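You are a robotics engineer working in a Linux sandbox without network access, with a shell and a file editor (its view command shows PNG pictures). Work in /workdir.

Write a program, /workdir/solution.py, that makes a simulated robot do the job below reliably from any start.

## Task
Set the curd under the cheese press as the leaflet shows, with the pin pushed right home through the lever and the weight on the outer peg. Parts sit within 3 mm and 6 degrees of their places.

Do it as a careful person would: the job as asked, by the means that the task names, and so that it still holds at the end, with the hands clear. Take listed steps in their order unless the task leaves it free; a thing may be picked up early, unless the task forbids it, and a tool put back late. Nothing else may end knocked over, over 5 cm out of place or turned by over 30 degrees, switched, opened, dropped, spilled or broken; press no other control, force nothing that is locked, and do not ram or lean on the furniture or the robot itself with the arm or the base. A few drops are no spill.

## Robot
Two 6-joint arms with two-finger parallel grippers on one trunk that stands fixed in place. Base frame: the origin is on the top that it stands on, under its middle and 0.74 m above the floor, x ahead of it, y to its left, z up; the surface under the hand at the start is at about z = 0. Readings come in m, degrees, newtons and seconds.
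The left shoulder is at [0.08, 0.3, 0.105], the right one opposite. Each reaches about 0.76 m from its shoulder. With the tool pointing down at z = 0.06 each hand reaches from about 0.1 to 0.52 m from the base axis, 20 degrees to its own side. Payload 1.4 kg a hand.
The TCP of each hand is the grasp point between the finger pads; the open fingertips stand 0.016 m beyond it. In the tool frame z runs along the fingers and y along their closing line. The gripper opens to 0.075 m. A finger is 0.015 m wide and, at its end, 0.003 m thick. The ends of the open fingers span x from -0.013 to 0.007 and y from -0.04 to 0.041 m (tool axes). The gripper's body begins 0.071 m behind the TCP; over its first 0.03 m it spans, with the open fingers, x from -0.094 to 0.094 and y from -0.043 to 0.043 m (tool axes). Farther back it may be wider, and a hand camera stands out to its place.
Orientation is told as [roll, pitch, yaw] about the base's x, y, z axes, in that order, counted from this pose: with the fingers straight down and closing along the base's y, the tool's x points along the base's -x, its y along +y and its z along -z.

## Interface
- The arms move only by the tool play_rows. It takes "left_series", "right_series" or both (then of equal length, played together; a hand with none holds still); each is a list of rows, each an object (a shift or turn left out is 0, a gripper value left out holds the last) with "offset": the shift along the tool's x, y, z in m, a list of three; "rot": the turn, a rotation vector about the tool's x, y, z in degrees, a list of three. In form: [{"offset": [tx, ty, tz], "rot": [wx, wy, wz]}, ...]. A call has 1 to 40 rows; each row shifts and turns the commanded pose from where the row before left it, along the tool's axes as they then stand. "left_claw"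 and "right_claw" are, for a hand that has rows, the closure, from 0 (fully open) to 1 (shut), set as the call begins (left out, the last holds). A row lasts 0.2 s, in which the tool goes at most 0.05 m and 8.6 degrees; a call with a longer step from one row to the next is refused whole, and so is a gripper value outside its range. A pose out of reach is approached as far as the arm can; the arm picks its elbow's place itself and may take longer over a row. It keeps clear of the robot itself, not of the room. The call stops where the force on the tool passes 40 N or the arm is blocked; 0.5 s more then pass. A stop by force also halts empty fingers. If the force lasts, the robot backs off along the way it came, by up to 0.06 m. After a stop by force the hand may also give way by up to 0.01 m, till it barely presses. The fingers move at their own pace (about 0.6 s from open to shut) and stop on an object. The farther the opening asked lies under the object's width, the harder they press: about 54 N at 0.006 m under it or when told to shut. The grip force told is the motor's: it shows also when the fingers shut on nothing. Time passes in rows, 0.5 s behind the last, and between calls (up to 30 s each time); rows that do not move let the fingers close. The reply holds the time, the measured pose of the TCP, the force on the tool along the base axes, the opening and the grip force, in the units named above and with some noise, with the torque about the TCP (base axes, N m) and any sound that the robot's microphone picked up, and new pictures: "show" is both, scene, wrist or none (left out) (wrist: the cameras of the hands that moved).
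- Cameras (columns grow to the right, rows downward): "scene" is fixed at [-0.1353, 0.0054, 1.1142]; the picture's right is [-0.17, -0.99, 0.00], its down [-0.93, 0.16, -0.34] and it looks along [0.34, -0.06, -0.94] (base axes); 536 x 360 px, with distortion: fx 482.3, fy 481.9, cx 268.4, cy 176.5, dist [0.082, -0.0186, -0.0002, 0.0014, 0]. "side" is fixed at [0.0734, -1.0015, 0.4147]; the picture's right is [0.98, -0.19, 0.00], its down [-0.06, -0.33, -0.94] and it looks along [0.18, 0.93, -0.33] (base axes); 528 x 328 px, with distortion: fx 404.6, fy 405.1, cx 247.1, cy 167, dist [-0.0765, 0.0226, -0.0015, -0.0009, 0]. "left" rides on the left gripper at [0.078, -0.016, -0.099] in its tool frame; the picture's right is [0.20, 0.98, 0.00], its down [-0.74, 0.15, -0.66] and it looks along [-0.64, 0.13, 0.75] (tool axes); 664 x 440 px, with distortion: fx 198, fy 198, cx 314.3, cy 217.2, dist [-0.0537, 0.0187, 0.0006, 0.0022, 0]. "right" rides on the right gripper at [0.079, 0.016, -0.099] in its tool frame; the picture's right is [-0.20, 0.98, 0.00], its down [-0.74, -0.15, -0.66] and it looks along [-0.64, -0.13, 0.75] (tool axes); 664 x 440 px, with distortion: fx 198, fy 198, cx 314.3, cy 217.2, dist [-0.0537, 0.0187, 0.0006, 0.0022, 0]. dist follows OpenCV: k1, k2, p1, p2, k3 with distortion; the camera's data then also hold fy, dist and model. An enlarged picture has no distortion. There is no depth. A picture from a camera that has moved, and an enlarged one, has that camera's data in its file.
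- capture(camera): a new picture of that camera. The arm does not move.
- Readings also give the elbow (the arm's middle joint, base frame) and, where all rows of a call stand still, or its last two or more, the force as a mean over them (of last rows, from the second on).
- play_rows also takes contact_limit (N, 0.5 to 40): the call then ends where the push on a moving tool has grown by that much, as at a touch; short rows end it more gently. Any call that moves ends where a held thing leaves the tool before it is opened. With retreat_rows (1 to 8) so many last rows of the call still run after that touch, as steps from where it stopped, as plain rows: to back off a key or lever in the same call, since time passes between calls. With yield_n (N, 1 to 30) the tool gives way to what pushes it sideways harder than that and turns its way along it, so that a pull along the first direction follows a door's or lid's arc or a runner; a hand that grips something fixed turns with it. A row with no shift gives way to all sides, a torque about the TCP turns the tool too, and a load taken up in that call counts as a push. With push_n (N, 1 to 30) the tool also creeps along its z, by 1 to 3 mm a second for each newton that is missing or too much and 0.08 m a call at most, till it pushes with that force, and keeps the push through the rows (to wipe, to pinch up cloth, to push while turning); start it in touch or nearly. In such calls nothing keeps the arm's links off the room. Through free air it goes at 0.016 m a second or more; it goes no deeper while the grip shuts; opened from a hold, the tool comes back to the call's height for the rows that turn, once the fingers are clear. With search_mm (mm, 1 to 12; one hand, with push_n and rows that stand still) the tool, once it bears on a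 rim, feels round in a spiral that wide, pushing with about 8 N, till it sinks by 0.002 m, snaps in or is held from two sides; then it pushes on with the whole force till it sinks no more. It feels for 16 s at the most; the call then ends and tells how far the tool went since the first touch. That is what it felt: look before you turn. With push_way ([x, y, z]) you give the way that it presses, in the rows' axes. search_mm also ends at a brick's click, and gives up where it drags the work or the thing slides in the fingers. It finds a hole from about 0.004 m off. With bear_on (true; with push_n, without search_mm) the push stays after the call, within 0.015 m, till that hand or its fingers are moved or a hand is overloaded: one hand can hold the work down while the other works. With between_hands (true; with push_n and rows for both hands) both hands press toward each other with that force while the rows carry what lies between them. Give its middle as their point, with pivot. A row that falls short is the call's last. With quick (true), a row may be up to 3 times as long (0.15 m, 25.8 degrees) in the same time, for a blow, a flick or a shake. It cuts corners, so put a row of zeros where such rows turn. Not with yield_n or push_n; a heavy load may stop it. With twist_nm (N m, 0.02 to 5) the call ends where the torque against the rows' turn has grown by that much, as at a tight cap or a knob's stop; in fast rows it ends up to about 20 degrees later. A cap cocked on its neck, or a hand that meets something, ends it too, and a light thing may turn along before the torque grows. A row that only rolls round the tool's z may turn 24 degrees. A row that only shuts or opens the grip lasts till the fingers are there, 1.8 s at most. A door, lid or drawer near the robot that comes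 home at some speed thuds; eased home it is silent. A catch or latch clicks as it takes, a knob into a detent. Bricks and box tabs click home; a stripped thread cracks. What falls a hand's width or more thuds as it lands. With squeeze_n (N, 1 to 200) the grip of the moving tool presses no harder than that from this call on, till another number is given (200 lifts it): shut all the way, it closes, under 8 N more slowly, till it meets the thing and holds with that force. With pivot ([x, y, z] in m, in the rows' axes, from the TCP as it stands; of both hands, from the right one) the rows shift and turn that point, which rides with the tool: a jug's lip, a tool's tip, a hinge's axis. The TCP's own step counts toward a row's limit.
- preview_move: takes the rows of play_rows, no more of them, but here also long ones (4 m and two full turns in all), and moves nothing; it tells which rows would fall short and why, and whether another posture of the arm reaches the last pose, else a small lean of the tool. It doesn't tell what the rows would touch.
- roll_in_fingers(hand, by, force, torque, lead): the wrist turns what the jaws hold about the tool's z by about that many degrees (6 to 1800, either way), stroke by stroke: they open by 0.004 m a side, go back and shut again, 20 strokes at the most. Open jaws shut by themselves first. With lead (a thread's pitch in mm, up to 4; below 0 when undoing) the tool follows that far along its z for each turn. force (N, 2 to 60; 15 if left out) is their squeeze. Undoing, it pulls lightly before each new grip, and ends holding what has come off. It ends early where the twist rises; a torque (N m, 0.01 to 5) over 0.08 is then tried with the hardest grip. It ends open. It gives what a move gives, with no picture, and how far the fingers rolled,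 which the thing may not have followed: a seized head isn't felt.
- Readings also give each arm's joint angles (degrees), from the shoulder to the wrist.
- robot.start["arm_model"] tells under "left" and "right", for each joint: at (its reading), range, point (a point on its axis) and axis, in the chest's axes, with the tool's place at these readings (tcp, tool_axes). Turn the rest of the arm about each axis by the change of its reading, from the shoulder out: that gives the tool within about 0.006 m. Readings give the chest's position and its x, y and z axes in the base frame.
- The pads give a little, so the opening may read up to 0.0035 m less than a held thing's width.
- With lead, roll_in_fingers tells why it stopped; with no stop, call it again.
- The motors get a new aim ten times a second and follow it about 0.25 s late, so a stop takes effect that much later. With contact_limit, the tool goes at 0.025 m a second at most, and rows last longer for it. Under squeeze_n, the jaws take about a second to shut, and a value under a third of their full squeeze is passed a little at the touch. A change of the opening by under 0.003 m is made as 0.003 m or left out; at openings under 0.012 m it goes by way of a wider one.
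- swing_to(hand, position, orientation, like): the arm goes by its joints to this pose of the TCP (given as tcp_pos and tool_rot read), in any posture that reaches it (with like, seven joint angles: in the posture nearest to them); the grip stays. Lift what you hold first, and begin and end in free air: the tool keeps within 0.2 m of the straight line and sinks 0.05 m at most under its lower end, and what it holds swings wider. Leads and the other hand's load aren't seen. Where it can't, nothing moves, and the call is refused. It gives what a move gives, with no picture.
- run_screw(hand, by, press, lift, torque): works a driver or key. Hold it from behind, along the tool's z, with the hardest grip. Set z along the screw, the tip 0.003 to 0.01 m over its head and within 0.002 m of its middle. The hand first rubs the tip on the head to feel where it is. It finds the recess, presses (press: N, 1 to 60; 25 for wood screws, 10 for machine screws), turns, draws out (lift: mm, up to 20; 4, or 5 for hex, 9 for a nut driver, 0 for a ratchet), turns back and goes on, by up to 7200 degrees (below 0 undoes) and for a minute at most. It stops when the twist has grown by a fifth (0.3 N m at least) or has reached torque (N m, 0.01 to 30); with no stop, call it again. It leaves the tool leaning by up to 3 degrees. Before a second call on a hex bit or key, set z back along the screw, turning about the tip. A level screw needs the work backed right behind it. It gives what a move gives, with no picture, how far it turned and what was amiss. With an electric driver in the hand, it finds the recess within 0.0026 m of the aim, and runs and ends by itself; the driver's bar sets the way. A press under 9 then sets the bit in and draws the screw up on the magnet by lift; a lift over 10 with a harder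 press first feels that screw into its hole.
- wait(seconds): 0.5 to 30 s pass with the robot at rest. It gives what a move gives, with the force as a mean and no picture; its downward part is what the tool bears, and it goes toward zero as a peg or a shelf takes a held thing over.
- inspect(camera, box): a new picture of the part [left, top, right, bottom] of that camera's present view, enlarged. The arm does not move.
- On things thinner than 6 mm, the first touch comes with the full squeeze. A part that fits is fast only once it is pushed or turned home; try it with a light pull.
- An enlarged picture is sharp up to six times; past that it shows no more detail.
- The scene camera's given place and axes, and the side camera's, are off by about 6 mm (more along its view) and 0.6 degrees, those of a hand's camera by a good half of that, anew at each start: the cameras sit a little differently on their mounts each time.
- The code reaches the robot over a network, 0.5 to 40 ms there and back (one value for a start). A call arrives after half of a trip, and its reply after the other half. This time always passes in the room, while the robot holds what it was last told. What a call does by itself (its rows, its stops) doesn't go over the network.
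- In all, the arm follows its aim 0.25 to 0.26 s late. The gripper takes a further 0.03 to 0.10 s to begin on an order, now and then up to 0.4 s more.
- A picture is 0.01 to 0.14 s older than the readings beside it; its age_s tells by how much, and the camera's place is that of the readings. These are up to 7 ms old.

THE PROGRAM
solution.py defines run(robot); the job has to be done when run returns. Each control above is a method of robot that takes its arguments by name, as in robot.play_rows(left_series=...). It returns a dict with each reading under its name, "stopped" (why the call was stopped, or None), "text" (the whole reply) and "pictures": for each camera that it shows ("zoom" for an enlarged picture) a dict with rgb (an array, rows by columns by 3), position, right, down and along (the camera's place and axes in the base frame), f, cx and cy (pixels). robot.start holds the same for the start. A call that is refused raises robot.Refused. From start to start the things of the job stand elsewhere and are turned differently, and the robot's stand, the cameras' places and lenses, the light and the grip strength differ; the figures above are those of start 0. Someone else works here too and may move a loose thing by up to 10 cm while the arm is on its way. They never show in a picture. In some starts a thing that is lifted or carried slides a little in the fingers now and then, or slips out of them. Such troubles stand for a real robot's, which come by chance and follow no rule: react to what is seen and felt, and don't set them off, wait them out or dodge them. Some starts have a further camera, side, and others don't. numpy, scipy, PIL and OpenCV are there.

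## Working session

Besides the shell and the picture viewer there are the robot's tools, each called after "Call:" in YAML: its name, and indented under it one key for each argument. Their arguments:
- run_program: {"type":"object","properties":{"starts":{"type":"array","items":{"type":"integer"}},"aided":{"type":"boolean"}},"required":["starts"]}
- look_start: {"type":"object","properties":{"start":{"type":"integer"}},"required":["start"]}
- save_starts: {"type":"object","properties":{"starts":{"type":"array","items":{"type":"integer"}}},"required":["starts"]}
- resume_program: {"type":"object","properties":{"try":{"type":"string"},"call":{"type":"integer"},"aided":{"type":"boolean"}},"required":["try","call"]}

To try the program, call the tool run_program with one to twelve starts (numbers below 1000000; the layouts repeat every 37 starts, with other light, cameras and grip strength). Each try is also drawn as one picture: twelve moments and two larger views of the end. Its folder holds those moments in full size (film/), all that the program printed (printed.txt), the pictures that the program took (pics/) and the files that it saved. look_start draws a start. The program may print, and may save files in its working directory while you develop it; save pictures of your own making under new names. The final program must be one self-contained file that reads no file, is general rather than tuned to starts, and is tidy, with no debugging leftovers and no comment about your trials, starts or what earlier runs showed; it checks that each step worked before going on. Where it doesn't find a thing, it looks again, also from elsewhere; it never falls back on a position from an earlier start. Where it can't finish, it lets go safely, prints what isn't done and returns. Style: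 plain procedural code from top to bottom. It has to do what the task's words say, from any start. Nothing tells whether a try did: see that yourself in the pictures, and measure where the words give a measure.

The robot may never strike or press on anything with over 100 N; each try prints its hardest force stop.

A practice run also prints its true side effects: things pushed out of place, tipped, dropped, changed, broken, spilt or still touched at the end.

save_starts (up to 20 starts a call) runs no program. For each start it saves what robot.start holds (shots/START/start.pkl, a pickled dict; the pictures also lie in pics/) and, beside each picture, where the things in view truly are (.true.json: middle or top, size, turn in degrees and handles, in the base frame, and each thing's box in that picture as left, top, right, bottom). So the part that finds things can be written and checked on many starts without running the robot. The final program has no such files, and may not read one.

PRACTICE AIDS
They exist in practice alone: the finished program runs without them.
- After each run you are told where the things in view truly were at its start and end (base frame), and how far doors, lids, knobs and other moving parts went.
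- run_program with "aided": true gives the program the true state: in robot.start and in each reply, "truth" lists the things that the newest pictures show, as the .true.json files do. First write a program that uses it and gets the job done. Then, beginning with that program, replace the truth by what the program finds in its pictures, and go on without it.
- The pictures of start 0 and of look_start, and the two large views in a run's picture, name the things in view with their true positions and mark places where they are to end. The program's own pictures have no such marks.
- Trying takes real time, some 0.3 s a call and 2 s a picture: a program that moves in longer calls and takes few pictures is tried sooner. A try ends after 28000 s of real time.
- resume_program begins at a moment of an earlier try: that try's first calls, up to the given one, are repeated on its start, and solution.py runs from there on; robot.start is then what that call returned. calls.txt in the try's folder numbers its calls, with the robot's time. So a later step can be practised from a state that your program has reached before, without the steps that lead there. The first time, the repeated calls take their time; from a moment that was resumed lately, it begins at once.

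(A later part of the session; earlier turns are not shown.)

```bash
cd /workdir; cat src/h_hand.py
```

```text
# ---------------------------------------------------------------- the hands' cameras

CLEAR_RAY = unit(np.array([0, -0.4, 1]))


def ready_arms(cell):
    return [arm for arm in cell["arms"].values() if arm["calibrated"]]


def hand_view(cell, arm, points):
    """A picture from a hand's camera, enlarged so that it just shows the points."""
    lens, at = cell["robot"].start["pictures"][arm["hand"]], tool_pose(arm) @ camera_mount(arm)
    local = carry(inverse(at), points)
    flat = (local[:, :2] / np.maximum(local[:, 2:], 0.02)).clip(-1.8, 1.8)
    matrix = np.array([[lens["f"], 0, lens["cx"]], [0, lens["f"], lens["cy"]], [0, 0, 1]])
    size = np.array(lens["rgb"].shape[1::-1])
    pixel = cv2.projectPoints(np.pad(flat, ((0, 0), (0, 1)), constant_values=1), 0 * X, 0 * X, matrix, np.array(lens["dist"]))[0]
    pixel = pixel[:, 0].clip(0, size)
    half = size / 2 * np.clip(((np.ptp(pixel, axis=0) + 16) / size).max(), 1 / 6, 1)
    middle = ((pixel.min(0) + pixel.max(0)) / 2).clip(half, size - half)
    box = np.r_[middle - half, middle + half].round().astype(int).tolist()
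    picture = cell["robot"].inspect(camera=arm["hand"], box=box)["pictures"]["zoom"]
    hiders = TRUNK + list(COLUMNS.values()) + placed(gripper_solids(max(arm["gap"], 0)), tool_pose(arm))
    view = make_view(picture, at, hiders)
    if not arm["calibrated"]:
        arm["tones"].append(table_colour(view, thing_solids(cell)))
    return toned(view, np.median(arm["tones"], axis=0))


def surroundings(name, frame, margin):
    """Points that take in a thing with a margin round it."""
    return (carry(frame, BODIES[name]["skin"])[:, None] + margin * np.vstack([np.eye(3), -np.eye(3)])).reshape(-1, 3)


def visible_others(cell, arm, name):
    held = placed(BODIES[arm["held"]]["solids"], tool_pose(arm) @ arm["grip"]) if arm["held"] not in (None, name) else []
    return thing_solids(cell, [name]) + held


def camera_spread(view, frame, along, about):
    """Covariance of a thing's apparent pose, from that of the camera."""
    return spread_at(frame, view["at"], spread(along, about))


def sight_press(cell, arm, view, roughly):
    """Where the press appears to be in a hand's view, what the view tells of that, and the share of its edges found."""
    shape, press, others = BODIES["press"], cell["things"]["press"], visible_others(cell, arm, "press")
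    if not roughly:
        prior = press, camera_spread(view, press, 1.2 * MM, 0.3 * DEG)
        return fit_pose(shape, press, view, others, prior, (4, 2.5, 1.5, 1, 1))
    turns = np.pad(grid(span(8, 0.7), span(8, 0.7), span(7.5, 1.5)) * DEG, ((0, 0), (3, 0)))
    frames = view["at"] @ twist(turns) @ inverse(view["at"]) @ press
    frame = frames[scan(view, shape, press, frames, [], 3 * MM).argmax()]
    prior = frame, camera_spread(view, frame, 15 * MM, 3 * DEG)
    return fit_pose(shape, frame, view, [], prior, (10, 7, 5, 3, 2, 1.5, 1, 1))


def fit_errors(arm, press):
    """The arm's errors that best explain all its sightings of the press."""
    q, seen, weights = [np.array(column) for column in zip(*arm["sightings"])]

    def misfits(scaled):
        trial = dict(arm, errors=USUAL_ERRORS + scaled * ERROR_SPREAD, load=0)
        gaps = gap_between(press, true_frames(trial, q)[-1] @ camera_mount(trial) @ seen)
        return np.r_[(weights @ gaps[..., None]).ravel(), scaled]

    best = least_squares(misfits, (arm["errors"] - USUAL_ERRORS) / ERROR_SPREAD, loss="soft_l1", f_scale=2, max_nfev=15)
    arm["errors"] = USUAL_ERRORS + best.x * ERROR_SPREAD
    say("  misfit", np.round(np.linalg.norm(best.fun[:-24].reshape(-1, 6), axis=1), 1))  #dbg


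def lookouts(cell, arm, point, near, far):
    """Free postures in which the hand's camera has the point in clear view."""
    toward = np.arctan2(*(point - SHOULDER[arm["hand"]])[1::-1])
    q = cell["dice"].uniform([-55, -25, 35, 105, -45, -85], [55, 70, 145, 180, 45, 85], (30000, 6)) * DEG + (toward, 0, 0, 0, 0, 0)
    q[:, 3] -= q[:, 1] + q[:, 2]
    q = q[joint_room(arm, q) > 8 * DEG]
    cameras = true_frames(arm, q)[-1] @ camera_mount(arm)
    local = carry(inverse(cameras), [point])[:, 0]
    distance = np.linalg.norm(local, axis=1)
    good = (unit(local) @ CLEAR_RAY > 0.95) & (distance > near) & (distance < far) & (cameras[:, 2, 3] - point[2] > 0.5 * distance)
    q = q[good][:300]
    return q[clearance(arm, q, obstacles(cell, arm)) > (0.03 if arm["calibrated"] else 0.055)]


def viewpoints(cell, arm, name, frame):
    """Two postures, unlike each other, from which the hand's camera sees a part well."""
    middle, near = middle_of(name, frame), 0.12 + 0.6 * BODIES[name]["size"]
    options = lookouts(cell, arm, middle, near, near + 0.12)[:60]
    eyes = (true_frames(arm, options)[-1] @ camera_mount(arm))[:, :3, 3]
    shown = np.array([in_sight(eye, carry(frame, BODIES[name]["skin"]), thing_solids(cell, [name])).mean() for eye in eyes])
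    end_on = (unit(eyes - middle) @ frame[:3, :3]) ** 2 @ ((0.9, 0, 0.4) if name == "lever" else (0, 0, 0.7))
    worth = shown * (1 - end_on) / (1 + 0.5 * joint_distance(options, arm["q"]))
    for _ in range(min(2, len(options))):
        best = worth.argmax()
        yield options[best]
        worth *= np.where(np.linalg.norm(eyes - eyes[best], axis=1) < 0.08, 0.3, 1)


def calibrate(cell, arm):
    """Look at the press from postures as unlike each other as can be, and fit the arm's errors to what is seen."""
    press = cell["things"]["press"]
    middle = press[:3, 3] + 0.05 * Z
    options = lookouts(cell, arm, middle, 0.2, max(0.36, 0.75 * np.linalg.norm(middle - SHOULDER[arm["hand"]])))
    visited = [np.r_[np.median(options[:, 0]), READY[1:]]]
    for _ in range(14):
        unlike = np.linalg.norm((options[:, None] - visited) * (1.3, 1, 1, 1.3, 1.3, 0.8), axis=2).min(1)
        goal = options[unlike.argmin() if len(visited) == 1 else unlike.argmax()]
        visited.append(goal)
        travel(cell, arm, goal)
        view = hand_view(cell, arm, surroundings("press", press, 0.04 if len(arm["sightings"]) < 3 else 0.015))
        frame, told, share = sight_press(cell, arm, view, True)
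        say("calibrate", arm["hand"], np.degrees(arm["q"]).round(), np.round(gap_between(press, frame) * UNITS, 1), round(share, 2))  #dbg
        snap("cal", view, {"press": frame}, q=arm["q"])  #dbg
        if share > 0.5:
            doubt = np.linalg.inv(told + np.eye(6)) + camera_spread(view, frame, 0.3 * MM, 0.08 * DEG)
            arm["sightings"].append((arm["q"], inverse(view["at"]) @ frame, np.linalg.inv(np.linalg.cholesky(doubt))))
            fit_errors(arm, press)
        if len(arm["sightings"]) == 9:
            break
    if len(arm["sightings"]) < 4:
        raise Trouble(f"the {arm['hand']} hand's camera does not make out the press")
    arm["calibrated"] = True
    say("errors", np.round(arm["errors"] * np.r_[[1 / DEG] * 12, UNITS, UNITS], 2))  #dbg


def search_near(cell, arm, name, point, radius):
    """Search the hand's view for a part round about a point. Gives the best find's merit and pose."""
    others = visible_others(cell, arm, name)
    view = hand_view(cell, arm, point + grid([-radius, 0, radius], [-radius, 0, radius], [0, 0.04]))
    places = table_places(PLACE_STEP)
    worth, frame = search_any_way(view, name, places[np.linalg.norm(places - point[:2], axis=1) < 1.15 * radius], others)
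    say("search near", name, round(worth, 2))  #dbg
    snap("wide_" + name, view, {name: frame})  #dbg
    return worth, frame


def look_again(cell, arm, name):
    """Update a loose part's pose with the hand's camera, looking round about if it has been moved. Tells if it was still there."""
    frame = cell["things"][name]
    middle = middle_of(name, frame)
    view = hand_view(cell, arm, surroundings(name, frame, 0.02))
    worth, found, _ = refit(view, name, frame, visible_others(cell, arm, name))
    say("look", name, round(worth, 2), np.round(gap_between(frame, found) * UNITS, 1), np.round(carry(found, [BODIES[name]["middle"]])[0] * 1000, 1))  #dbg
    snap("look_" + name, view, {name: found})  #dbg
    rival, elsewhere = search_near(cell, arm, name, middle * (1, 1, 0), 0.1 + BODIES[name]["size"]) if worth < SURE else (0, None)
    if max(worth, rival) < FOUND:
        del cell["things"][name]
        cell["empty"].setdefault(name, []).append((frame @ BODIES[name]["solids"][0]["at"])[:3, 3])
        cell["lost at"] = middle * (1, 1, 0)
        raise Trouble(f"the {name} is not where it was")
    there = worth > max(FOUND, rival - 0.05)
    cell["things"][name] = tidy_pose(name, found if there else elsewhere)
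    return there


def look_around(cell, name):
    """Search for a part with the hands' cameras, beginning where the scene camera does not see the table."""
    places = np.pad(table_places(0.02), ((0, 0), (0, 1)), constant_values=0.015)
    places = places[abs(places[:, 1] - cell["things"]["press"][1, 3]) < 0.66]
    hiders = robot_solids(cell) + thing_solids(cell)
    view = make_view(cell["robot"].start["pictures"]["scene"], cell["scene"], [])
    wanted = np.where(in_sight(cell["scene"][:3, 3], places, hiders) & in_picture(view, pixels(view, places)), 1.0, 5.0)
    wanted *= np.min([distance_to(solid, places) for solid in hiders], axis=0) > 0
    wanted *= 1 + 20 * np.exp(-(np.linalg.norm(places - cell["lost at"], axis=1) / 0.15) ** 2)
    near = np.linalg.norm(places[::3, None] - places, axis=2) < 0.15
    for _ in range(20):
        best = (near @ wanted).argmax()
        point = places[3 * best] * (1, 1, 0)
        arm = min(ready_arms(cell), key=lambda arm: abs(np.linalg.norm(point - SHOULDER[arm["hand"]]) - 0.33))
        make_way(cell, arm)
        options = lookouts(cell, arm, point, 0.22, 0.38)
        wanted[near[best]] *= 0.3
        if len(options):
            travel(cell, arm, options[0])
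            worth, frame = search_near(cell, arm, name, point, 0.17)
            if worth > FOUND:
                cell["things"][name] = tidy_pose(name, frame)
                return
            wanted[near[best] & in_sight((tool_pose(arm) @ camera_mount(arm))[:3, 3], places, thing_solids(cell) + TRUNK)] *= 0.1
    raise Trouble(f"the {name} is nowhere to be seen")


def fit_held(view, shape, start, pads, others, doubt):
    """Fit a held part, which can slide and swing about the pads. Gives how well it fits, and its pose."""
    frame, _, share = fit_pose(shape, start, view, others, (start, spread_at(start, pads, doubt)), (3, 2, 1.5, 1, 0.7, 0.5))
    colours, shown = colour_match(view, shape, frame, others)
    return share * min(1, 0.5 + colours) * min(1, 0.4 + 1.5 * shown), frame


def measure_grip(cell, arm):
    """Find how the held part sits in the fingers, where it may have slid or swung. Tells if it was made out."""
    name, tool = arm["held"], tool_pose(arm)
    if not holding(arm):
        raise Trouble(f"the {name} is no longer held as it should be")
    shape, guess, others = BODIES[name], tool @ arm["grip"], thing_solids(cell)
    if name == "curd":
        shape = squeezed_curd(arm["grip"][1, :3], arm["gap"] / arm["width"])
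    pads = tool @ PADS
    doubt = spread(np.array([3, 1.5, 3]) * MM, np.array([3 if arm["width"] < 5 * MM else 1, 4, 1]) * DEG, tool[:3, :3])
    view = hand_view(cell, arm, surroundings(name, guess, 0.01))
    worth, frame = fit_held(view, shape, guess, pads, others, doubt)
    snap("grip_" + name, view, dict(cell["things"], **{name: frame}), tool=tool, gap=arm["gap"], guess=guess, width=arm["width"], name=name)  #dbg
    first = worth  #dbg
    for slide, swings, lead in ((0.01, [0], 0.05), (0.03, span(80, 20), 0.15)):
        if worth > 0.75:
            break
        if slide > 0.01:
            view = hand_view(cell, arm, surroundings(name, guess, slide))
            worth = fit_held(view, shape, frame, pads, others, doubt / 25)[0]
        slips = grid(span(slide, 0.002), [0], span(slide, 0.002), [0], span(11 * DEG, 1.5 * MM / shape["size"]), [0])
        rivals = []
        for swing in swings:
            seed = pads @ turn(1, swing * DEG) @ inverse(pads) @ guess
            frames = pads @ twist(slips) @ inverse(pads) @ seed
            scores = scan(view, shape, seed, frames, others, 1.2 * MM) - np.linalg.norm(slips * (3, 0, 3, 0, 0.2, 0), axis=1)
            rivals.append(fit_held(view, shape, frames[scores.argmax()], pads, others, doubt))
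        rival = max(rivals, key=lambda fit: fit[0])
        if rival[0] > worth + lead:
            worth, frame = rival
        snap("gripw_" + name, view, dict(cell["things"], **{name: rival[1]}), tool=tool, gap=arm["gap"], guess=guess, width=arm["width"], name=name) if slide > 0.01 else 0  #dbg
    say("grip", name, round(first, 2), round(worth, 2), np.round(untwist(inverse(pads) @ frame @ inverse(guess) @ pads) * UNITS, 1), arm["gap"])  #dbg
    if worth > 0.35:
        arm["grip"] = inverse(tool) @ frame
    return worth > 0.35


def press_offset(cell, arm):
    """How the press appears displaced to this arm as it now stands, and the covariance of that."""
    press = cell["things"]["press"]
    view = hand_view(cell, arm, surroundings("press", press, 0.005))
    seen, told, share = sight_press(cell, arm, view, False)
    say("press", round(share, 2), np.round(gap_between(press, seen) * UNITS, 1))  #dbg
    snap("press", view, {"press": seen}, q=arm["q"])  #dbg
    doubt = np.linalg.inv(told + np.linalg.inv(camera_spread(view, press, 1.2 * MM, 0.3 * DEG)))
    return seen @ inverse(press), doubt + camera_spread(view, press, 0.2 * MM, 0.05 * DEG)


def view_on_press(cell, arm, name, offset):
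    """A close view of a thing on the press, its expected pose in that view, and what may hide it."""
    frame = offset @ cell["things"][name]
    view = hand_view(cell, arm, surroundings(name, frame, 0.012))
    others = placed(thing_solids(cell, [name]), offset) + visible_others(dict(cell, things={}), arm, name)
    return view, frame, others


def sight_host(cell, arm, name, offset, doubt):
    """Where a thing that is to take the next part appears to this arm, given how the press appears to it."""
    if name == "press":
        return offset @ cell["things"][name]
    view, frame, others = view_on_press(cell, arm, name, offset)
    along, about = ((0.6, 0.6, 0.5), (0.4, 0.25, 1.5)) if name == "lever" else ((0.7, 0.7, 0.3), 0.3)
    prior = frame, spread_at(frame, cell["things"]["press"], doubt) + spread(np.array(along) * MM, np.array(about) * DEG, frame[:3, :3])
    found, _, share = fit_pose(BODIES[name], frame, view, others, prior, (6, 5, 4) * (name == "lever") + (3, 2, 1.5, 1, 0.7))
    say("host", name, round(share, 2), np.round(gap_between(frame, found) * UNITS, 1))  #dbg
    snap("host_" + name, view, {name: found})  #dbg
    if share < 0.3:
        cell["upset"] = True
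        raise Trouble(f"the {name} is no longer in its place")
    # The play in the stack's joints is used to keep it over the middle of the press.
    inward = ((offset @ cell["things"]["press"])[:3, 3] - found[:3, 3]) * (1, 1, 0) * (name != "lever")
    return shift(unit(inward) * min(np.linalg.norm(inward), 0.7 * MM)) @ found


def fit_in_mould(view, seat, others):
    """Fit the curd within the little play that the mould leaves it. Gives its pose and the share of its edges found."""
    shape, frames = BODIES["curd"], shift(grid(span(2 * MM, MM), span(2 * MM, MM), [0])) @ seat
    starts = frames[np.argsort(-scan(view, shape, seat, frames, others, 0.5 * MM))[:3]]
    fits = [fit_pose(shape, start, view, others, (start, spread(MM, DEG)), (2, 1.5, 1, 0.7)) for start in starts]
    return max(fits, key=lambda fit: fit[2])[::2]


def sight_placed(cell, arm, name):
    """Update the pose of a part that should be in its seat, or forget it if it does not show there."""
    offset, _ = press_offset(cell, arm)
    cell["things"][name] = seat_of(cell, name)
    view, frame, others = view_on_press(cell, arm, name, offset)
    if name == "curd":
        found, share = fit_in_mould(view, frame, others)
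        shows = share > 0.5
    else:
        _, found, share = refit(view, name, frame, others)
        shows = share > 0.4 and colour_match(view, BODIES[name], found, others)[0] > 0.25
    say("placed", name, shows, np.round(share, 2), np.round(untwist(inverse(frame) @ found) * UNITS, 1))  #dbg
    snap("on_" + name, view, dict(cell["things"], **{name: found}), name=name, guess=frame)  #dbg
    cell["things"][name] = inverse(offset) @ found
    if not shows:
        del cell["things"][name]
```

```bash
cd /workdir; cat src/i_plan.py src/y_debug.py
```

```text
# ---------------------------------------------------------------- the parts, and how to hold them

def hold(merit, width, point, depth, ways=np.eye(4)):
    """Grips (tool poses in a part's frame) that close on a point of it, so far up the fingers, with any lean. In mm."""
    pad = np.array([1.25 - depth / 2, 0, 16 - depth]) * MM
    grips = (shift(np.array(point) * MM) @ ways).reshape(-1, 1, 4, 4) @ turn(1, np.arange(0, 360, 10) * DEG) @ shift(-pad)
    return [(grip, width * MM, merit) for grip in grips.reshape(-1, 4, 4)]


def part(host, seat, entry, squeeze, mass, *holds):
    """A part goes into its seat on the host over the last stretch (entry, in mm) of its way there."""
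    return dict(host=host, seat=seat, entry=entry * MM, squeeze=squeeze, mass=mass, holds=[np.array(c) for c in zip(*sum(holds, []))])


BY_ENDS = turn(0, 90 * DEG)
EITHER_WAY = turn(2, np.radians([0, 180]))
PARTS = {
    "dish": part("press", shift(20 * MM * Z), 6, 30, 0.1, hold(0, 3.5, (0, 48.7, 15), 7), hold(0, 3.5, (0, -48.7, 15), 7)),
    "mould": part("dish", shift(3.7 * MM * Z), 19, 25, 0.1, hold(0, 60, (0, 0, 52), 12), hold(-0.15, 60, (0, 0, 59), 7),
                  hold(-1, 3.5, (0, 28.5, 61), 8), hold(-1, 3.5, (0, -28.5, 61), 8)),
    "curd": part("mould", np.eye(4), 70, 4, 0.1, hold(0, 50.4, (0, 0, 41), 6), hold(-2, 48, (0, 0, 24), 4, BY_ENDS)),
    "follower": part("mould", shift(48 * MM * Z), 22, 30, 0.03, hold(0, 24, (0, 0, 29), 7), hold(-0.1, 24, (0, 0, 31), 4),
                     hold(-1.5, 52, (0, 0, 7), 4)),
    "rod": part("follower", shift(22 * MM * Z), 14, 30, 0.08, hold(0, 24, (0, 0, 41), 8), hold(-0.1, 24, (0, 0, 41), 5),
                hold(-0.7, 18, (0, 0, 24), 5), hold(-2, 44, (0, 0, 22), 5, BY_ENDS)),
    "lever": part("press", shift(HINGE), 30, 50, 0.1, *[hold(-abs(x - 105) / 100, 14, (x, 0, 0), 7, EITHER_WAY) for x in (60, 80, 100, 120)],
                  *[hold(-0.5, 22, (x, 0, 0), 5, BY_ENDS @ EITHER_WAY) for x in (45, 65, 120, 132)]),
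    "pin": part("press", shift(HINGE - 20.7 * MM * Y) @ turn(0, -np.pi / 2), 47, 60, 0.03, hold(0, 20, (0, 0, -12), 7),
                hold(-0.1, 20, (0, 0, -12), 4), hold(-0.7, 8, (0, 0, 12), 4), hold(-2, 67, (0, 0, 13.6), 6, BY_ENDS)),
    "weight": part("lever", shift((PEGS[1], 0, 14 * MM)), 16, 60, 0.5, hold(0, 45, (0, 0, 26), 14), hold(-0.2, 45, (0, 0, 30), 9),
                   hold(-2, 45, (0, 0, 22.5), 12, BY_ENDS)),
}
SPINS = {name: turn(2, np.arange(0, 1 if name == "lever" else 360, 15) * DEG) for name in PARTS}
# Tool poses, in the pin's frame, at which the shut fingertips meet the back of its head.
PUSHES = shift(-20 * MM * Z) @ turn(1, span(60, 15) * DEG) @ shift(np.array([-1, 0, -16]) * MM)
HOVER = 12 * MM
# The lever goes in level or, where the hand cannot rise so high, with this share of its way made by rocking on the rod.
ROCKS = np.array([0, 0.4, 0.75])
ROD_TOP = shift((0.102, 0, -0.011))
# How the weight moves as the lever takes its load.
SAG = np.array([0.5 * MM, 0, -4.5 * MM, 0, 1.5 * DEG, 0])


def opening(width):
    return np.where(width < 10 * MM, 14.5 * MM, np.minimum(OPEN, width + 13 * MM))


def holding(arm):
    return 0.6 * arm["width"] < arm["gap"] < arm["width"] + 3.5 * MM


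def swung(angle):
    """The tool turned about its closing line through the pads."""
    return PADS @ turn(1, angle) @ inverse(PADS)


def held_grips(arm, swings=(0,)):
    return inverse(arm["grip"]) @ swung(swings), np.full(len(swings), arm["width"])


def seat_of(cell, name):
    return cell["things"][PARTS[name]["host"]] @ PARTS[name]["seat"]


def way_out(name, seat):
    """The direction in which a part leaves its seat."""
    return -seat[:3, 2] if name == "pin" else seat[:3, 2]


def backed_out(name, seat, stretch):
    """The poses that a part may have so far out of its seat."""
    if name == "lever":
        return seat @ shift(stretch * np.outer(1 - ROCKS, Z)) @ ROD_TOP @ turn(1, stretch * ROCKS / 0.087) @ inverse(ROD_TOP)
    return shift(stretch * way_out(name, seat)) @ seat @ SPINS[name]


def seat_error(name, seat, frame):
    """How far a part stands out of its seat, how far it is beside it, and its tilt."""
    local = inverse(seat) @ frame
    tilt = np.linalg.norm(untwist(local)[3:]) if name == "lever" else np.arccos(min(local[2, 2], 1))
    return (frame[:3, 3] - seat[:3, 3]) @ way_out(name, seat), np.linalg.norm(local[:2, 3]), tilt


def rate_routes(cell, arm, name, routes, able, gaps):
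    """How comfortable it is for the arm to pass through each route of tool poses (grips x spins); -inf if it cannot."""
    scores = np.full(able.shape, -np.inf)
    q = joints_for(arm, routes[able])
    room = joint_room(arm, q).min(-1)
    reached = room > -5 * DEG
    able[able] = reached
    if able.any():
        q, room, tools = q[reached], room[reached], routes[able][:, 0]
        other = cell["arms"][HANDS[arm["hand"] == "left"]]
        solids = TRUNK + cell["walls"] + arm_solids(dict(other, q=LEANING_BACK[-1])) + thing_solids(cell, [name])
        frames = true_frames(arm, q.reshape(-1, 6))
        pairs = finger_pair(np.repeat(gaps[able.nonzero()[0]], q.shape[1]))
        own = np.minimum(own_clearance(frames, pairs), own_clearance(frames, PALM_BALLS)) + 8 * MM
        rest = np.min([link_clearance(frames, solids), ball_clearance(frames[-1], PALM_BALLS, solids), own], axis=0)
        fingers, rest = [values.reshape(len(q), -1).min(1) for values in (ball_clearance(frames[-1], pairs, solids, 0.01), rest)]
        ease = np.minimum(room / (15 * DEG), 1) + np.minimum(fingers / (5 * MM), 1) + np.minimum(rest / 0.025, 1)
        strain = abs(q[:, 0, 4:] * (0.15, 0.08)).sum(1) + 0.3 * abs(np.arccos(-tools[:, 2, 2].clip(-1, 1)) - 20 * DEG)
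        strain += 3 * (np.linalg.norm(tools[:, :3, 3] - SHOULDER[arm["hand"]], axis=1) - 0.42).clip(0)
        for shunned, reach, cost in arm["shunned"]:
            strain += np.where(miss(tools, shunned) < reach, cost, 0)
        tight = (room < 4 * DEG) | (fingers < 0.8 * MM) | (rest < 7 * MM)
        scores[able] = np.where((fingers > -1.5 * MM) & (rest > 2 * MM), ease - strain - 2 * tight + 25 * room.clip(None, 0), -np.inf)
    return scores


def on_table_ratings(cell, arm, name, frame, grips, widths):
    """Ratings for taking a part from this pose or setting it down there, and the routes from there outward."""
    tools = frame @ SPINS[name] @ grips[:, None]
    routes = np.stack([tools, shift(0.04 * Z) @ tools, tools @ shift(-0.02 * Z), tools @ shift(-0.06 * Z)], 2)
    slant = abs(tools[..., 2, 1])
    return rate_routes(cell, arm, name, routes, (tools[..., 2, 2] < -0.2) & (slant < 0.55), opening(widths)) - 1.5 * slant, routes


def held_back(name, grips):
    """How far above its seat the curd is let go, as the fingers do not fit into the mould."""
    if name != "curd":
        return np.zeros(len(grips))
    return PARTS[name]["entry"] + 4 * MM - carry(grips, FINGER_BALLS[:, :3])[..., 2].min(1)


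def seat_ratings(cell, arm, name, grips, widths):
    """Ratings for putting a part into its seat, and the routes from there outward."""
    seat, entry, short = seat_of(cell, name), PARTS[name]["entry"], held_back(name, grips)
    rocks, retreat = (ROCKS, 0.02) if name == "lever" else (np.zeros(1), 0.045)
    lowest = shift(short[:, None, None] * Z) @ backed_out(name, seat, 3 * MM * (name == "pin")) @ grips[:, None]
    hover = backed_out(name, seat, entry + HOVER) @ grips[:, None]
    routes = np.stack([lowest, lowest @ shift(-retreat / 2 * Z), lowest @ shift(-retreat * Z), shift(0.022 * np.outer(1 - rocks, Z)) @ hover, hover], 2)
    able = (lowest[..., 2, 2] < 0.3) & (short < 0.75 * entry)[:, None]
    ratings = rate_routes(cell, arm, name, routes, able, opening(widths)) - 0.8 * rocks
    if name == "pin":  # seen end on, the camera cannot tell how it points
        ratings -= 6 * (abs(unit(carry(grips, [MOUNT[arm["hand"]][:3, 3]]))[..., 2]) - 0.75).clip(0)
    return ratings, routes


def usable_holds(name):
    """The grips in which only the fingers' pads meet the part, with their widths and merits."""
    grips, widths, merits = PARTS[name]["holds"]
    solids, lifted = placed(BODIES[name]["solids"], shift(Z)), shift(Z) @ grips
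    free = np.min([ball_clearance(lifted @ shift(-back * Z), balls, solids)
                   for back in (0, 0.02) for balls in (PALM_BALLS, finger_pair(opening(widths)))], axis=0) > 1.5 * MM
    near_lens = 0.06 - ball_clearance(lifted, PALM_BALLS[-2:] * (1, 1, 1, 0), solids)
    return grips[free], widths[free], (merits - 25 * near_lens)[free]


def best_agreed(cell, arm, ratings, routes):
    """The index of the best-rated route to which the robot agrees, or None. It becomes the arm's aim."""
    ratings = ratings.copy()
    stand_up(cell, arm)
    for _ in range(40):
        best = np.unravel_index(ratings.argmax(), ratings.shape)
        if ratings[best] == -np.inf:
            break
        arm["aim"] = routes[best][0]
        if robot_agrees(cell, arm, routes[best][0]) and robot_agrees(cell, arm, routes[best][-1]):
            say("plan", arm["hand"], round(ratings[best], 2), best[0], np.degrees(joints_for(arm, arm["aim"])).round(), "vetoes", _)  #dbg
            return best
        arm["shunned"].append((arm["aim"], 16 * MM, np.inf))
        ratings[miss(routes[:, :, 0], arm["aim"]) < 16 * MM] = -np.inf
    return None


def plan_take(cell, arm, name, spot, nearby):
    """The best route for taking a part in order to put it into its seat, or down at a spot, and the part's width there."""
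    grips, widths, merits = usable_holds(name)
    taking, routes = on_table_ratings(cell, arm, name, cell["things"][name], grips, widths)
    putting, _ = seat_ratings(cell, arm, name, grips, widths) if spot is None else on_table_ratings(cell, arm, name, spot, grips, widths)
    ratings = taking + (putting.max(1) + merits)[:, None]
    if nearby:
        ratings -= np.minimum(30 * miss(routes[:, :, 0], arm["aim"]), 0.7) + 0.3 * (widths != arm["width"])[:, None]
    best = best_agreed(cell, arm, ratings, routes)
    if best is None:
        raise Trouble(f"the {name} cannot be taken as planned")
    return routes[best], widths[best[0]]


def free_spots(cell, name, lies, near):
    """Poses on the table in which a part would lie well clear of everything, roughly in order of their distance from a point."""
    places = cell["dice"].uniform((0.1, -0.45, 0), (0.5, 0.45, 0), (900, 3))
    places = places[np.argsort(np.linalg.norm(places - near, axis=1) + cell["dice"].uniform(0, 0.25, len(places)))]
    frames = shift(places) @ np.array(lies)[cell["dice"].integers(len(lies), size=len(places))]
    skin = carry(frames, BODIES[name]["skin"][::3])
    solids = TRUNK + BASES + cell["walls"] + thing_solids(cell, [name])
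    return frames[np.min([distance_to(solid, skin).min(1) for solid in solids], axis=0) > 0.025]


def steady_lies(name):
    return USUAL_LIES[name] if name == "pin" else lying(name, spins=ANY_WAY if name == "lever" else [0])


def side_lies(name, frame):
    """Lies on its side, for a part that is not the right way up."""
    return lying(name, turn(1, (83 if name == "rod" else 90) * DEG), spins=ANY_WAY) if frame[2, 2] < 0.7 and name != "lever" else []


def choose_move(cell, name, later):
    """The arm that is to take a part, and a spot to set it down at if it is better taken from there to its seat.

    Later is the cell as it will be at the part's turn.
    """
    grips, widths, merits = usable_holds(name)
    arms, frame = ready_arms(cell), cell["things"][name]

    def taking(state, at):
        return np.array([on_table_ratings(state, arm, name, at, grips, widths)[0].max(1) for arm in arms])

    seating = np.array([seat_ratings(later, arm, name, grips, widths)[0].max(1) for arm in arms]) + merits
    now = taking(cell, frame)
    direct = ((now if later is cell else taking(later, frame)) + seating).max(1)
    best = direct.max() + 1.5 + cell["relays"], arms[(direct - [0.3 * parked(arm) for arm in arms]).argmax()], None
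    between = 0.22 * X + np.mean([SHOULDER[arms[ratings.max(1).argmax()]["hand"]] for ratings in (now, seating)], axis=0) * (1, 1, 0)
    for lies, count, cost in ((steady_lies(name), 90, 0), (side_lies(name, frame), 40, 2)):
        if lies and best[0] < 5 - cost and now.max() > -np.inf:
            for tried, spot in enumerate(free_spots(later, name, lies, between)[:count]):
                there = taking(later, spot)
                first, second = (now + there + merits).max(1), (there + seating).max()
                rating = min(first.max() + 0.5, max(second, -5 - 10 * np.linalg.norm(spot[:3, 3] - between))) - cost
                if rating > best[0]:
                    best = rating, arms[first.argmax()], spot
                if best[0] > 5.5 - 0.04 * tried:
                    break
    say("choose", name, direct.round(2), round(best[0], 2), best[1]["hand"], None if best[2] is None else np.round(untwist(best[2]) * UNITS))  #dbg
    return (None, None) if best[0] == -np.inf else best[1:]


import pickle, time  #dbg
UNITS = np.array([1e3] * 3 + [1 / DEG] * 3)  #dbg
SNAPS = [0]  #dbg
np.set_printoptions(suppress=True, linewidth=200)  #dbg
def say(*a):  #dbg
    with open("log.txt", "a") as f: print(*a, file=f)  #dbg
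def snap(tag, view, things, **more):  #dbg
    SNAPS[0] += 1  #dbg
    pickle.dump(dict({k: view[k] for k in ("rgb", "f", "centre", "at", "hiders")}, ref=view["log"].mean((0, 1)), tone=view["tone"].mean((0, 1)), things=dict(things), **more), open(f"v{SNAPS[0]:03d}_{tag}.pkl", "wb"))  #dbg
    say(f"[v{SNAPS[0]:03d}_{tag}]")  #dbg
import glob  #dbg
class Counted:  #dbg
    def __init__(s, r, n=0): s.r = r; s.n = n; s.start = r.start; s.Refused = r.Refused  #dbg
    def __getattr__(s, k):  #dbg
        def f(**a):  #dbg
            out = getattr(s.r, k)(**a); s.n += 1  #dbg
            if k == "preview_move": return out  #dbg
            t = [l for l in out["text"].split("\n") if not l.startswith(("left_", "right_", "chest", "t:", "left joints", "right joints")) and "cx and cy" not in l]  #dbg
            if t and "changed by as much" not in t[0]: say("TEXT", s.n + 2, k, t)  #dbg
            return out  #dbg
        return f  #dbg
def checkpoint(cell, tag):  #dbg
    n = cell["robot"].n + 2  #dbg
    pickle.dump(dict({k: v for k, v in cell.items() if k != "robot"}, start=cell["robot"].start, n=n - 2), open(f"cp{n:03d}_{tag}.pkl", "wb")); say("checkpoint", n, tag)  #dbg
def resume(robot):  #dbg
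    cell = min((pickle.load(open(f, "rb")) for p in RESUME.split() for f in glob.glob("/workdir/runs/" + p)), key=lambda c: sum(miss(c["arms"][h]["read"], read_tool(robot.start, h)) for h in HANDS if h + "_tcp_pos" in robot.start))  #dbg
    cell["robot"] = Counted(robot, cell.pop("n")); cell["robot"].start = cell.pop("start"); note_readings(cell, robot.start)  #dbg
    cell.setdefault("doubted", None); return cell  #dbg
```

```bash
cd /workdir; cat src/j_steps.py
```

```text
# ---------------------------------------------------------------- the steps

MOST_ATTEMPTS = 14


def approach(cell, arm, name, spot):
    """Bring the open hand close over a part, looking at it on the way. Gives the tool pose for taking it."""
    set_fingers(cell, arm, min(arm["gap"], opening(PARTS[name]["holds"][1][0])))
    if name == "lever":
        for posture in viewpoints(cell, arm, name, cell["things"][name]):
            travel(cell, arm, posture)
            if look_again(cell, arm, name):
                break
    for looks in range(8):
        there = looks > 0 and look_again(cell, arm, name)
        route, arm["width"] = plan_take(cell, arm, name, spot, looks > 0)
        close = route[0] @ shift(-0.035 * Z)
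        if there and miss(tool_pose(arm), close) < 10 * MM:
            set_fingers(cell, arm, opening(arm["width"]))
            settle(cell, arm, close, 0.8 * MM)
            return route[0]
        if there and miss(tool_pose(arm), route[-1]) < 20 * MM:
            set_fingers(cell, arm, opening(arm["width"]))
            settle(cell, arm, close, 2 * MM)
        else:
            travel(cell, arm, posture_for(arm, route[-1]))
            set_fingers(cell, arm, opening(arm["width"]))
    raise Trouble(f"the {name} is never where it is expected")


def take(cell, arm, name, spot):
    make_way(cell, arm)
    checkpoint(cell, name)  #dbg
    tool = approach(cell, arm, name, spot)
    if feel_to(cell, arm, tool, 14, 0.005) < 4 * MM:
        set_fingers(cell, arm, 0, PARTS[name]["squeeze"])
    say("closed", name, arm["gap"], np.round(gap_between(tool_pose(arm), tool) * UNITS, 1))  #dbg
    if not holding(arm):
        set_fingers(cell, arm, opening(arm["width"]))
        withdraw(cell, arm)
        raise Trouble(f"the fingers did not close on the {name} as they should")
    grip = inverse(tool_pose(arm)) @ cell["things"].pop(name)
    grip[1, 3] = (inverse(tool) @ tool_pose(arm) @ grip)[1, 3]
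    arm.update(held=name, grip=grip, load=PARTS[name]["mass"])
    cell["doubted"] = None
    expect_free(cell, glide(cell, arm, shift(0.04 * Z) @ tool, 0.008))
    check_grip(cell, arm)


def check_grip(cell, arm):
    if not measure_grip(cell, arm):
        raise Trouble(f"the {arm['held']} is not in the fingers as it should be")


def least_turn(name, frame, grip, tool):
    """The tool pose that gives a part this pose, but for its spin, with the least turn from the given one."""
    tools = frame @ turn(2, np.arange(0, 0.1 if name == "lever" else 360, 0.25) * DEG) @ grip
    return tools[(tools[:, :3, :3] * tool[:3, :3]).sum((1, 2)).argmax()]


def has_shifted(arm, grip):
    return miss(inverse(arm["grip"]), inverse(grip)) > 12 * MM


def let_go(cell, arm):
    cell["things"][arm["held"]] = tool_pose(arm) @ arm["grip"]
    set_fingers(cell, arm, opening(arm["width"]))
    arm.update(held=None, load=0)
    withdraw(cell, arm)


def carry_to_spot(cell, arm, wanted):
    """Bring the held part over the wanted spot if that can be, else over the best other one.

    Gives that spot, and the angle by which the table will have to swing the part in the fingers.
    """
    name, frame = arm["held"], tool_pose(arm) @ arm["grip"]
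    options = [] if wanted is None else [(3, wanted)]
    for bonus, lies in ((0, steady_lies(name)), (-2, side_lies(name, frame))):
        options += [(bonus, spot) for spot in free_spots(cell, name, lies, frame[:3, 3])[:40]] if lies else []
    swings = span(30, 15) * DEG
    rated = [on_table_ratings(cell, arm, name, spot, *held_grips(arm, swings)) for _, spot in options]
    ratings, routes = [np.concatenate(column) for column in zip(*rated)]
    bonuses = np.concatenate([bonus - 2 * np.linalg.norm(spot[:3, 3] - frame[:3, 3]) - 12 * abs(swings) for bonus, spot in options])
    best = best_agreed(cell, arm, ratings + bonuses[:, None], routes)
    if best is None:
        raise Trouble(f"there is no place to put the {name} down")
    travel(cell, arm, posture_for(arm, above_table(arm, arm["aim"], 0.035)))
    return options[best[0] // len(swings)][1], swings[best[0] % len(swings)]


def above_table(arm, tool, height):
    return shift((height - carry(tool @ arm["grip"], BODIES[arm["held"]]["skin"])[:, 2].min()) * Z) @ tool


def set_down(cell, arm, spot):
    for _ in range(3):
        grip = arm["grip"]
        spot, swing = carry_to_spot(cell, arm, spot)
        measure_grip(cell, arm)
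        if not has_shifted(arm, grip):
            break
    tool = least_turn(arm["held"], spot, inverse(arm["grip"]) @ swung(swing), arm["aim"])
    settle(cell, arm, above_table(arm, tool, 0.012), 1.5 * MM)
    feel_to(cell, arm, shift(-0.5 * MM * Z) @ tool, 8)
    arm["grip"] = swung(-swing) @ arm["grip"]
    let_go(cell, arm)
    cell["relays"] += 1


def carry_to_seat(cell, arm, name):
    """Bring the held part before its seat, making sure on the way that it has not shifted in the fingers. Gives the way in."""
    for _ in range(4):
        ratings, routes = seat_ratings(cell, arm, name, *held_grips(arm))
        grip, best = arm["grip"], best_agreed(cell, arm, ratings, routes)
        if best is None:
            break
        travel(cell, arm, posture_for(arm, routes[best][-2]))
        check_grip(cell, arm)
        if not has_shifted(arm, grip):
            hover = backed_out(name, seat_of(cell, name), PARTS[name]["entry"] + HOVER)[best[1]]
            expect_free(cell, glide(cell, arm, least_turn(name, hover, inverse(arm["grip"]), arm["aim"])))
            return best[1]
    raise Trouble(f"the {name} cannot be put in as it is held")


def slide_in(cell, arm, name, seat, way, aside):
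    """Line the held part up with its seat and slide it in, watching it in the fingers. Tells if it got there; if not, it is drawn back."""
    entry, out, grip = PARTS[name]["entry"], way_out(name, seat), inverse(arm["grip"])
    sight = seat[:3, 3] + entry * out - (tool_pose(arm) @ camera_mount(arm))[:3, 3]
    seat = shift(aside * (seat[:3, 1] if name == "lever" else unit(sight - out * (sight @ out)))) @ seat
    # The lever comes down clear of the fork's back wall, and goes up to that wall at the bottom.
    clear = shift(4 * MM * seat[:3, 0] * (name == "lever")) @ seat
    stops = [(clear, entry - 11 * MM)] * (name in ("lever", "pin")) + [(seat, held_back(name, grip[None])[0])]

    def tool_at(frame, stretch):
        return least_turn(name, backed_out(name, frame, stretch)[way], grip, arm["aim"])

    settle(cell, arm, tool_at(clear, entry + 4 * MM), 0.5 * MM)
    inside = False
    try:
        if name == "lever":  # should its nose bear on a cheek of the fork, a sweep to both sides lets it drop in
            for sweep in (0, 4, -4, 0):
                glide(cell, arm, tool_at(clear @ shift(sweep * MM * Y), entry - 5 * MM), 0.003)
        for frame, stretch in stops:
            if name == "lever" and frame is seat:
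                feel_to(cell, arm, tool_at(clear, 3 * MM), 12)
                glide(cell, arm, tool_at(seat, 3 * MM), 0.002, contact_limit=12)
            feel_to(cell, arm, tool_at(frame, stretch), 20 if name == "pin" else 12)
            measure_grip(cell, arm)
            height, beside, tilt = seat_error(name, backed_out(name, seat, stretch)[way], tool_pose(arm) @ arm["grip"])
            say("inside", name, np.round([height * 1000, beside * 1000, tilt / DEG], 1))  #dbg
            inside = height < (9 * MM if name in ("curd", "pin") and frame is seat else 4.5 * MM) and beside < 8 * MM and tilt < 8 * DEG
            if not inside:
                break
    finally:
        if not inside:
            glide(cell, arm, tool_at(clear, entry + HOVER), 0.008)
    return inside


def load_lever(cell, arm, seat):
    """With the weight on its peg, swing the lever into line with the press, and go down with it until it bears the weight."""
    for share in (-0.4, -0.3, 0, 0.5, 1):
        glide(cell, arm, least_turn("weight", seat @ twist(share * SAG), inverse(arm["grip"]), arm["aim"]), 0.002, contact_limit=12)
        say("load", np.round(untwist(inverse(seat) @ tool_pose(arm) @ arm["grip"]) * UNITS, 1), arm["force"])  #dbg


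def centre_up(cell, arm, axis):
    """Use the play in the stack's joints to bring the held part over the middle of the press."""
    for _ in range(3):
        aside = (axis - middle_of(arm["held"], tool_pose(arm) @ arm["grip"])) * (1, 1, 0)
        say("centre", np.round(aside * 1000, 1), arm["force"])  #dbg
        if np.linalg.norm(aside) < 0.7 * MM:
            break
        glide(cell, arm, shift(unit(aside) * min(np.linalg.norm(aside), 2 * MM)) @ tool_pose(arm), 0.001, contact_limit=8)
    say("centred", np.round((axis - middle_of(arm["held"], tool_pose(arm) @ arm["grip"])) * 1000, 1)[:2], arm["force"])  #dbg


def put_in(cell, arm, name):
    """Carry the held part to its seat, line it up by sight, slide it in and let go."""
    way, grip = carry_to_seat(cell, arm, name), arm["grip"]
    for aside in (0, 0, 2.5, -2.5, 0, 5, -5):
        offset, doubt = press_offset(cell, arm)
        seat = sight_host(cell, arm, PARTS[name]["host"], offset, doubt) @ PARTS[name]["seat"]
        check_grip(cell, arm)
        if has_shifted(arm, grip):
            way, grip = carry_to_seat(cell, arm, name), arm["grip"]
        elif slide_in(cell, arm, name, seat, way, aside * MM):
            if name == "weight":
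                load_lever(cell, arm, offset @ seat_of(cell, name))
            elif name not in ("lever", "pin"):
                centre_up(cell, arm, (offset @ cell["things"]["press"])[:3, 3])
            return let_go(cell, arm)
    cell["upset"] = True
    raise Trouble(f"the {name} does not go in")


def push_pin(cell, arm, force):
    """Push the pin's head up to the post with the shut fingertips."""
    seat = seat_of(cell, "pin")
    out, tools = way_out("pin", seat), seat @ SPINS["pin"] @ PUSHES[:, None]
    back = seat_error("pin", seat, cell["things"]["pin"])[0] + 0.02
    routes = np.stack([shift(out * step) @ tools for step in (-0.005, back / 2, back)], 2)
    ratings = rate_routes(cell, arm, "pin", routes, tools[..., 2, 2] < 0.3, np.zeros(len(tools))) - 3 * miss(tools, tool_pose(arm))
    set_fingers(cell, arm, 0)
    best = best_agreed(cell, arm, ratings, routes)
    if best is None:
        raise Trouble("the pin's head is out of reach")
    travel(cell, arm, posture_for(arm, routes[best][-1]))
    tool = press_offset(cell, arm)[0] @ tools[best]
    settle(cell, arm, shift(out * (back - 0.008)) @ tool, MM)
    stopped = glide(cell, arm, shift(-0.018 * out) @ tool, 0.002, contact_limit=force)
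    say("push", np.round(gap_between(tool_pose(arm), tool) * UNITS, 1), arm["force"], stopped and stopped[:90])  #dbg
    glide(cell, arm, shift(out * 0.03) @ tool, 0.008)
    cell["things"]["pin"] = seat


def is_seated(cell, arm, name):
    """Look whether a part sits in its place."""
    sight_placed(cell, arm, name)
    if name not in cell["things"]:
        return False
    height, beside, tilt = seat_error(name, seat_of(cell, name), cell["things"][name])
    say("seated", name, np.round([height * 1000, beside * 1000, tilt / DEG], 1))  #dbg
    highest = height + tilt * (0 if name in ("curd", "pin") else min(BODIES[name]["size"], 0.05))
    return height > -8 * MM and highest < (1.4 if name == "pin" else 3.5) * MM and beside < 4 * MM and tilt < 8 * DEG


def review(cell, arm):
    """Look at the topmost fitted part, from a second side if need be; while it is amiss, take it off the list."""
    while cell["fitted"]:
        name = cell["fitted"][-1]
        seat = seat_of(cell, name)
        for posture in viewpoints(cell, arm, name, seat):
            travel(cell, arm, posture)
            if is_seated(cell, arm, name):
                if name == "lever":  # the fork and the rod hold it more closely than one view can tell
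                    cell["things"][name] = seat
                return
        cell["doubted"] = cell["fitted"].pop()
        cell["lost at"] = seat[:3, 3] * (1, 1, 0)


def pin_in_hole(cell):
    height, beside, tilt = seat_error("pin", seat_of(cell, "pin"), cell["things"]["pin"])
    return height < 0.04 and beside < 6 * MM and tilt < 12 * DEG


def clear_for_lever(cell):
    """Move the pin or the weight aside if the fitted lever would be in the way of taking it. Tells if one was moved."""
    later = dict(cell, things=dict(cell["things"], lever=seat_of(cell, "lever")),
                 walls=cell["walls"] + placed(BODIES["lever"]["solids"], cell["things"]["lever"]))
    for name in ("pin", "weight"):
        if name in cell["things"] and cell["relays"] < 3:
            arm, spot = choose_move(cell, name, later)
            if spot is not None:
                take(cell, arm, name, spot)
                set_down(cell, arm, spot)
                return True
    return False


def next_part(cell):
    return next((name for name in PARTS if name not in cell["fitted"]), None)


def next_step(cell):
    """Bring the next part to its seat, or a part to where it can be better taken from."""
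    name = next_part(cell)
    say("=====", name)  #dbg
    if name not in cell["things"]:
        survey(cell)
    if name not in cell["things"]:
        look_around(cell, name)
    if name == "lever" and clear_for_lever(cell):
        return
    if name == "pin" and pin_in_hole(cell):
        arm = min(ready_arms(cell), key=parked)
        push_pin(cell, arm, 35)
    else:
        arm, spot = choose_move(cell, name, cell)
        if arm is None:
            cell["lost at"] = cell["things"].pop(name)[:3, 3] * (1, 1, 0)
            look_around(cell, name)
            raise Trouble(f"the {name} cannot be taken as it lies")
        take(cell, arm, name, spot)
        if spot is not None:
            return set_down(cell, arm, spot)
        put_in(cell, arm, name)
        if name == "pin":
            push_pin(cell, arm, 20)
    cell["fitted"].append(name)
    cell["upset"] = True
    review(cell, arm)
    cell["upset"] = False
    if name not in cell["fitted"]:
        raise Trouble(f"the {name} does not sit right")
    cell["relays"] = 0


def recover(cell):
    """After a trouble: empty the hands, and check the press if it may have been disturbed or a lost part may be in its seat."""
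    for arm in cell["arms"].values():
        name = arm["held"]
        if name:
            set_fingers(cell, arm, 0, PARTS[name]["squeeze"])
        if name and holding(arm):
            set_down(cell, arm, None)
        elif name:
            arm.update(held=None, load=0)
            cell.update({"upset": True, "lost at": tool_pose(arm)[:3, 3] * (1, 1, 0)})
            cell["empty"].pop(name, None)
            if name == next_part(cell) and miss(tool_pose(arm) @ arm["grip"] @ SPINS[name], seat_of(cell, name)).min() < 0.15:
                cell["doubted"] = name
    if cell["doubted"] and cell["doubted"] == next_part(cell) and cell["doubted"] not in cell["things"]:
        cell["fitted"].append(cell["doubted"])
        cell["upset"] = True
    if cell["upset"] and ready_arms(cell):
        arm = min(ready_arms(cell), key=parked)
        make_way(cell, arm)
        review(cell, arm)
    cell["upset"] = False


def set_up(robot):
    arms = {hand: dict(hand=hand, errors=USUAL_ERRORS, calibrated=False, sightings=[], tones=[], held=None, load=0, aim=None, shunned=[])
            for hand in HANDS}
    cell = {"robot": robot, "arms": arms, "scene": camera_pose(robot.start["pictures"]["scene"]), "dice": np.random.default_rng(0),
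            "things": {}, "walls": [], "fitted": [], "empty": {}, "lost at": 0.3 * X, "doubted": None, "relays": 0, "upset": False}
    note_readings(cell, robot.start)
    for arm in arms.values():
        play_joints(cell, arm, [lift_toward_ready(arm["q"], 1), READY])
    return cell


def get_bearings(cell):
    """Find the things and calibrate the arms, as far as that is not yet done."""
    if "press" not in cell["things"]:
        survey(cell)
    for arm in reversed(cell["arms"].values()):
        if not arm["sightings"]:
            make_way(cell, arm)
            calibrate(cell, arm)


def note_trouble(cell, trouble):
    """Tell of a trouble, and make the poses that led to it less attractive."""
    say("TROUBLE", trouble, "" if isinstance(trouble, Trouble) else __import__("traceback").format_exc())  #dbg
    print("Trouble:", trouble)
    for arm in cell["arms"].values():
        if arm["aim"] is not None:
            arm["shunned"].append((arm["aim"], 25 * MM, 0.7))
        arm["aim"] = None


def finish(cell):
    """Let go of whatever is still held, as low as it goes, and take the hands clear."""
    for arm in cell["arms"].values():
        try:
            if arm["held"]:
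                feel_to(cell, arm, shift(-tool_pose(arm)[2, 3] * Z) @ tool_pose(arm), 14)
                let_go(cell, arm)
            park(cell, arm)
        except (Trouble, ValueError, cell["robot"].Refused) as trouble:
            note_trouble(cell, trouble)


def run(robot):
    cell = set_up(robot) if not RESUME else resume(robot)
    cell["robot"] = Counted(robot) if not RESUME else cell["robot"]  #dbg
    attempts = [0] * (len(PARTS) + 1)
    while attempts[len(cell["fitted"])] < MOST_ATTEMPTS + 3:
        attempts[len(cell["fitted"])] += 1
        try:
            recover(cell)
            if next_part(cell) is None or max(attempts) > MOST_ATTEMPTS:
                break
            get_bearings(cell)
            next_step(cell)
        except (Trouble, ValueError, robot.Refused) as trouble:
            note_trouble(cell, trouble)
    finish(cell)
    say("END", cell["fitted"])  #dbg
    missing = [name for name in PARTS if name not in cell["fitted"]]
    print("Not done: " + ", ".join(missing) if missing else "The curd is under the press.")
```

```bash
cd /workdir; cat dev/lg.sh; grep -n "TROUBLE\|=====" runs/036_start91/log.txt | head -40; grep -n "TROUBLE\|=====" runs/036_start90/log.txt | head -60
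```

```text
#!/bin/bash
# lg.sh START from-pattern nlines [extra exclude]
d=$(ls -d /workdir/runs/*_start$1 | tail -1); grep -v "misfit\|^calibrate\|^press\|^checkpoint${4:+\\|$4}" $d/log.txt | sed -n "/$2/,\$p" | tr -s ' ' | tr '\n' '|' | sed 's/|\[v\([0-9]*\)_[a-z_ ]*\]/ v\1/g' | tr '|' '\n' | cut -c1-150 | head -${3:-60}
64:===== dish
84:TROUBLE forced drop 
93:===== dish
138:===== mould
180:===== curd
198:TROUBLE forced drop 
212:===== curd
255:===== follower
294:===== rod
313:TROUBLE forced drop 
327:===== rod
367:===== lever
396:TROUBLE the pin is never where it is expected 
397:===== lever
419:===== lever
447:===== lever
508:TROUBLE the lever cannot be put in as it is held 
516:===== lever
557:===== pin
600:===== weight
62:===== dish
98:===== mould
117:TROUBLE forced drop 
131:===== mould
174:===== curd
211:===== follower
225:TROUBLE the fingers did not close on the follower as they should 
226:===== follower
251:TROUBLE forced drop 
265:===== follower
305:===== rod
344:===== lever
366:===== lever
394:===== lever
445:TROUBLE the lever cannot be put in as it is held 
453:===== lever
497:===== pin
541:===== weight
560:TROUBLE forced drop 
574:===== weight
611:TROUBLE the lever is no longer in its place 
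623:===== weight
651:TROUBLE the lever is no longer in its place 
662:===== weight
```

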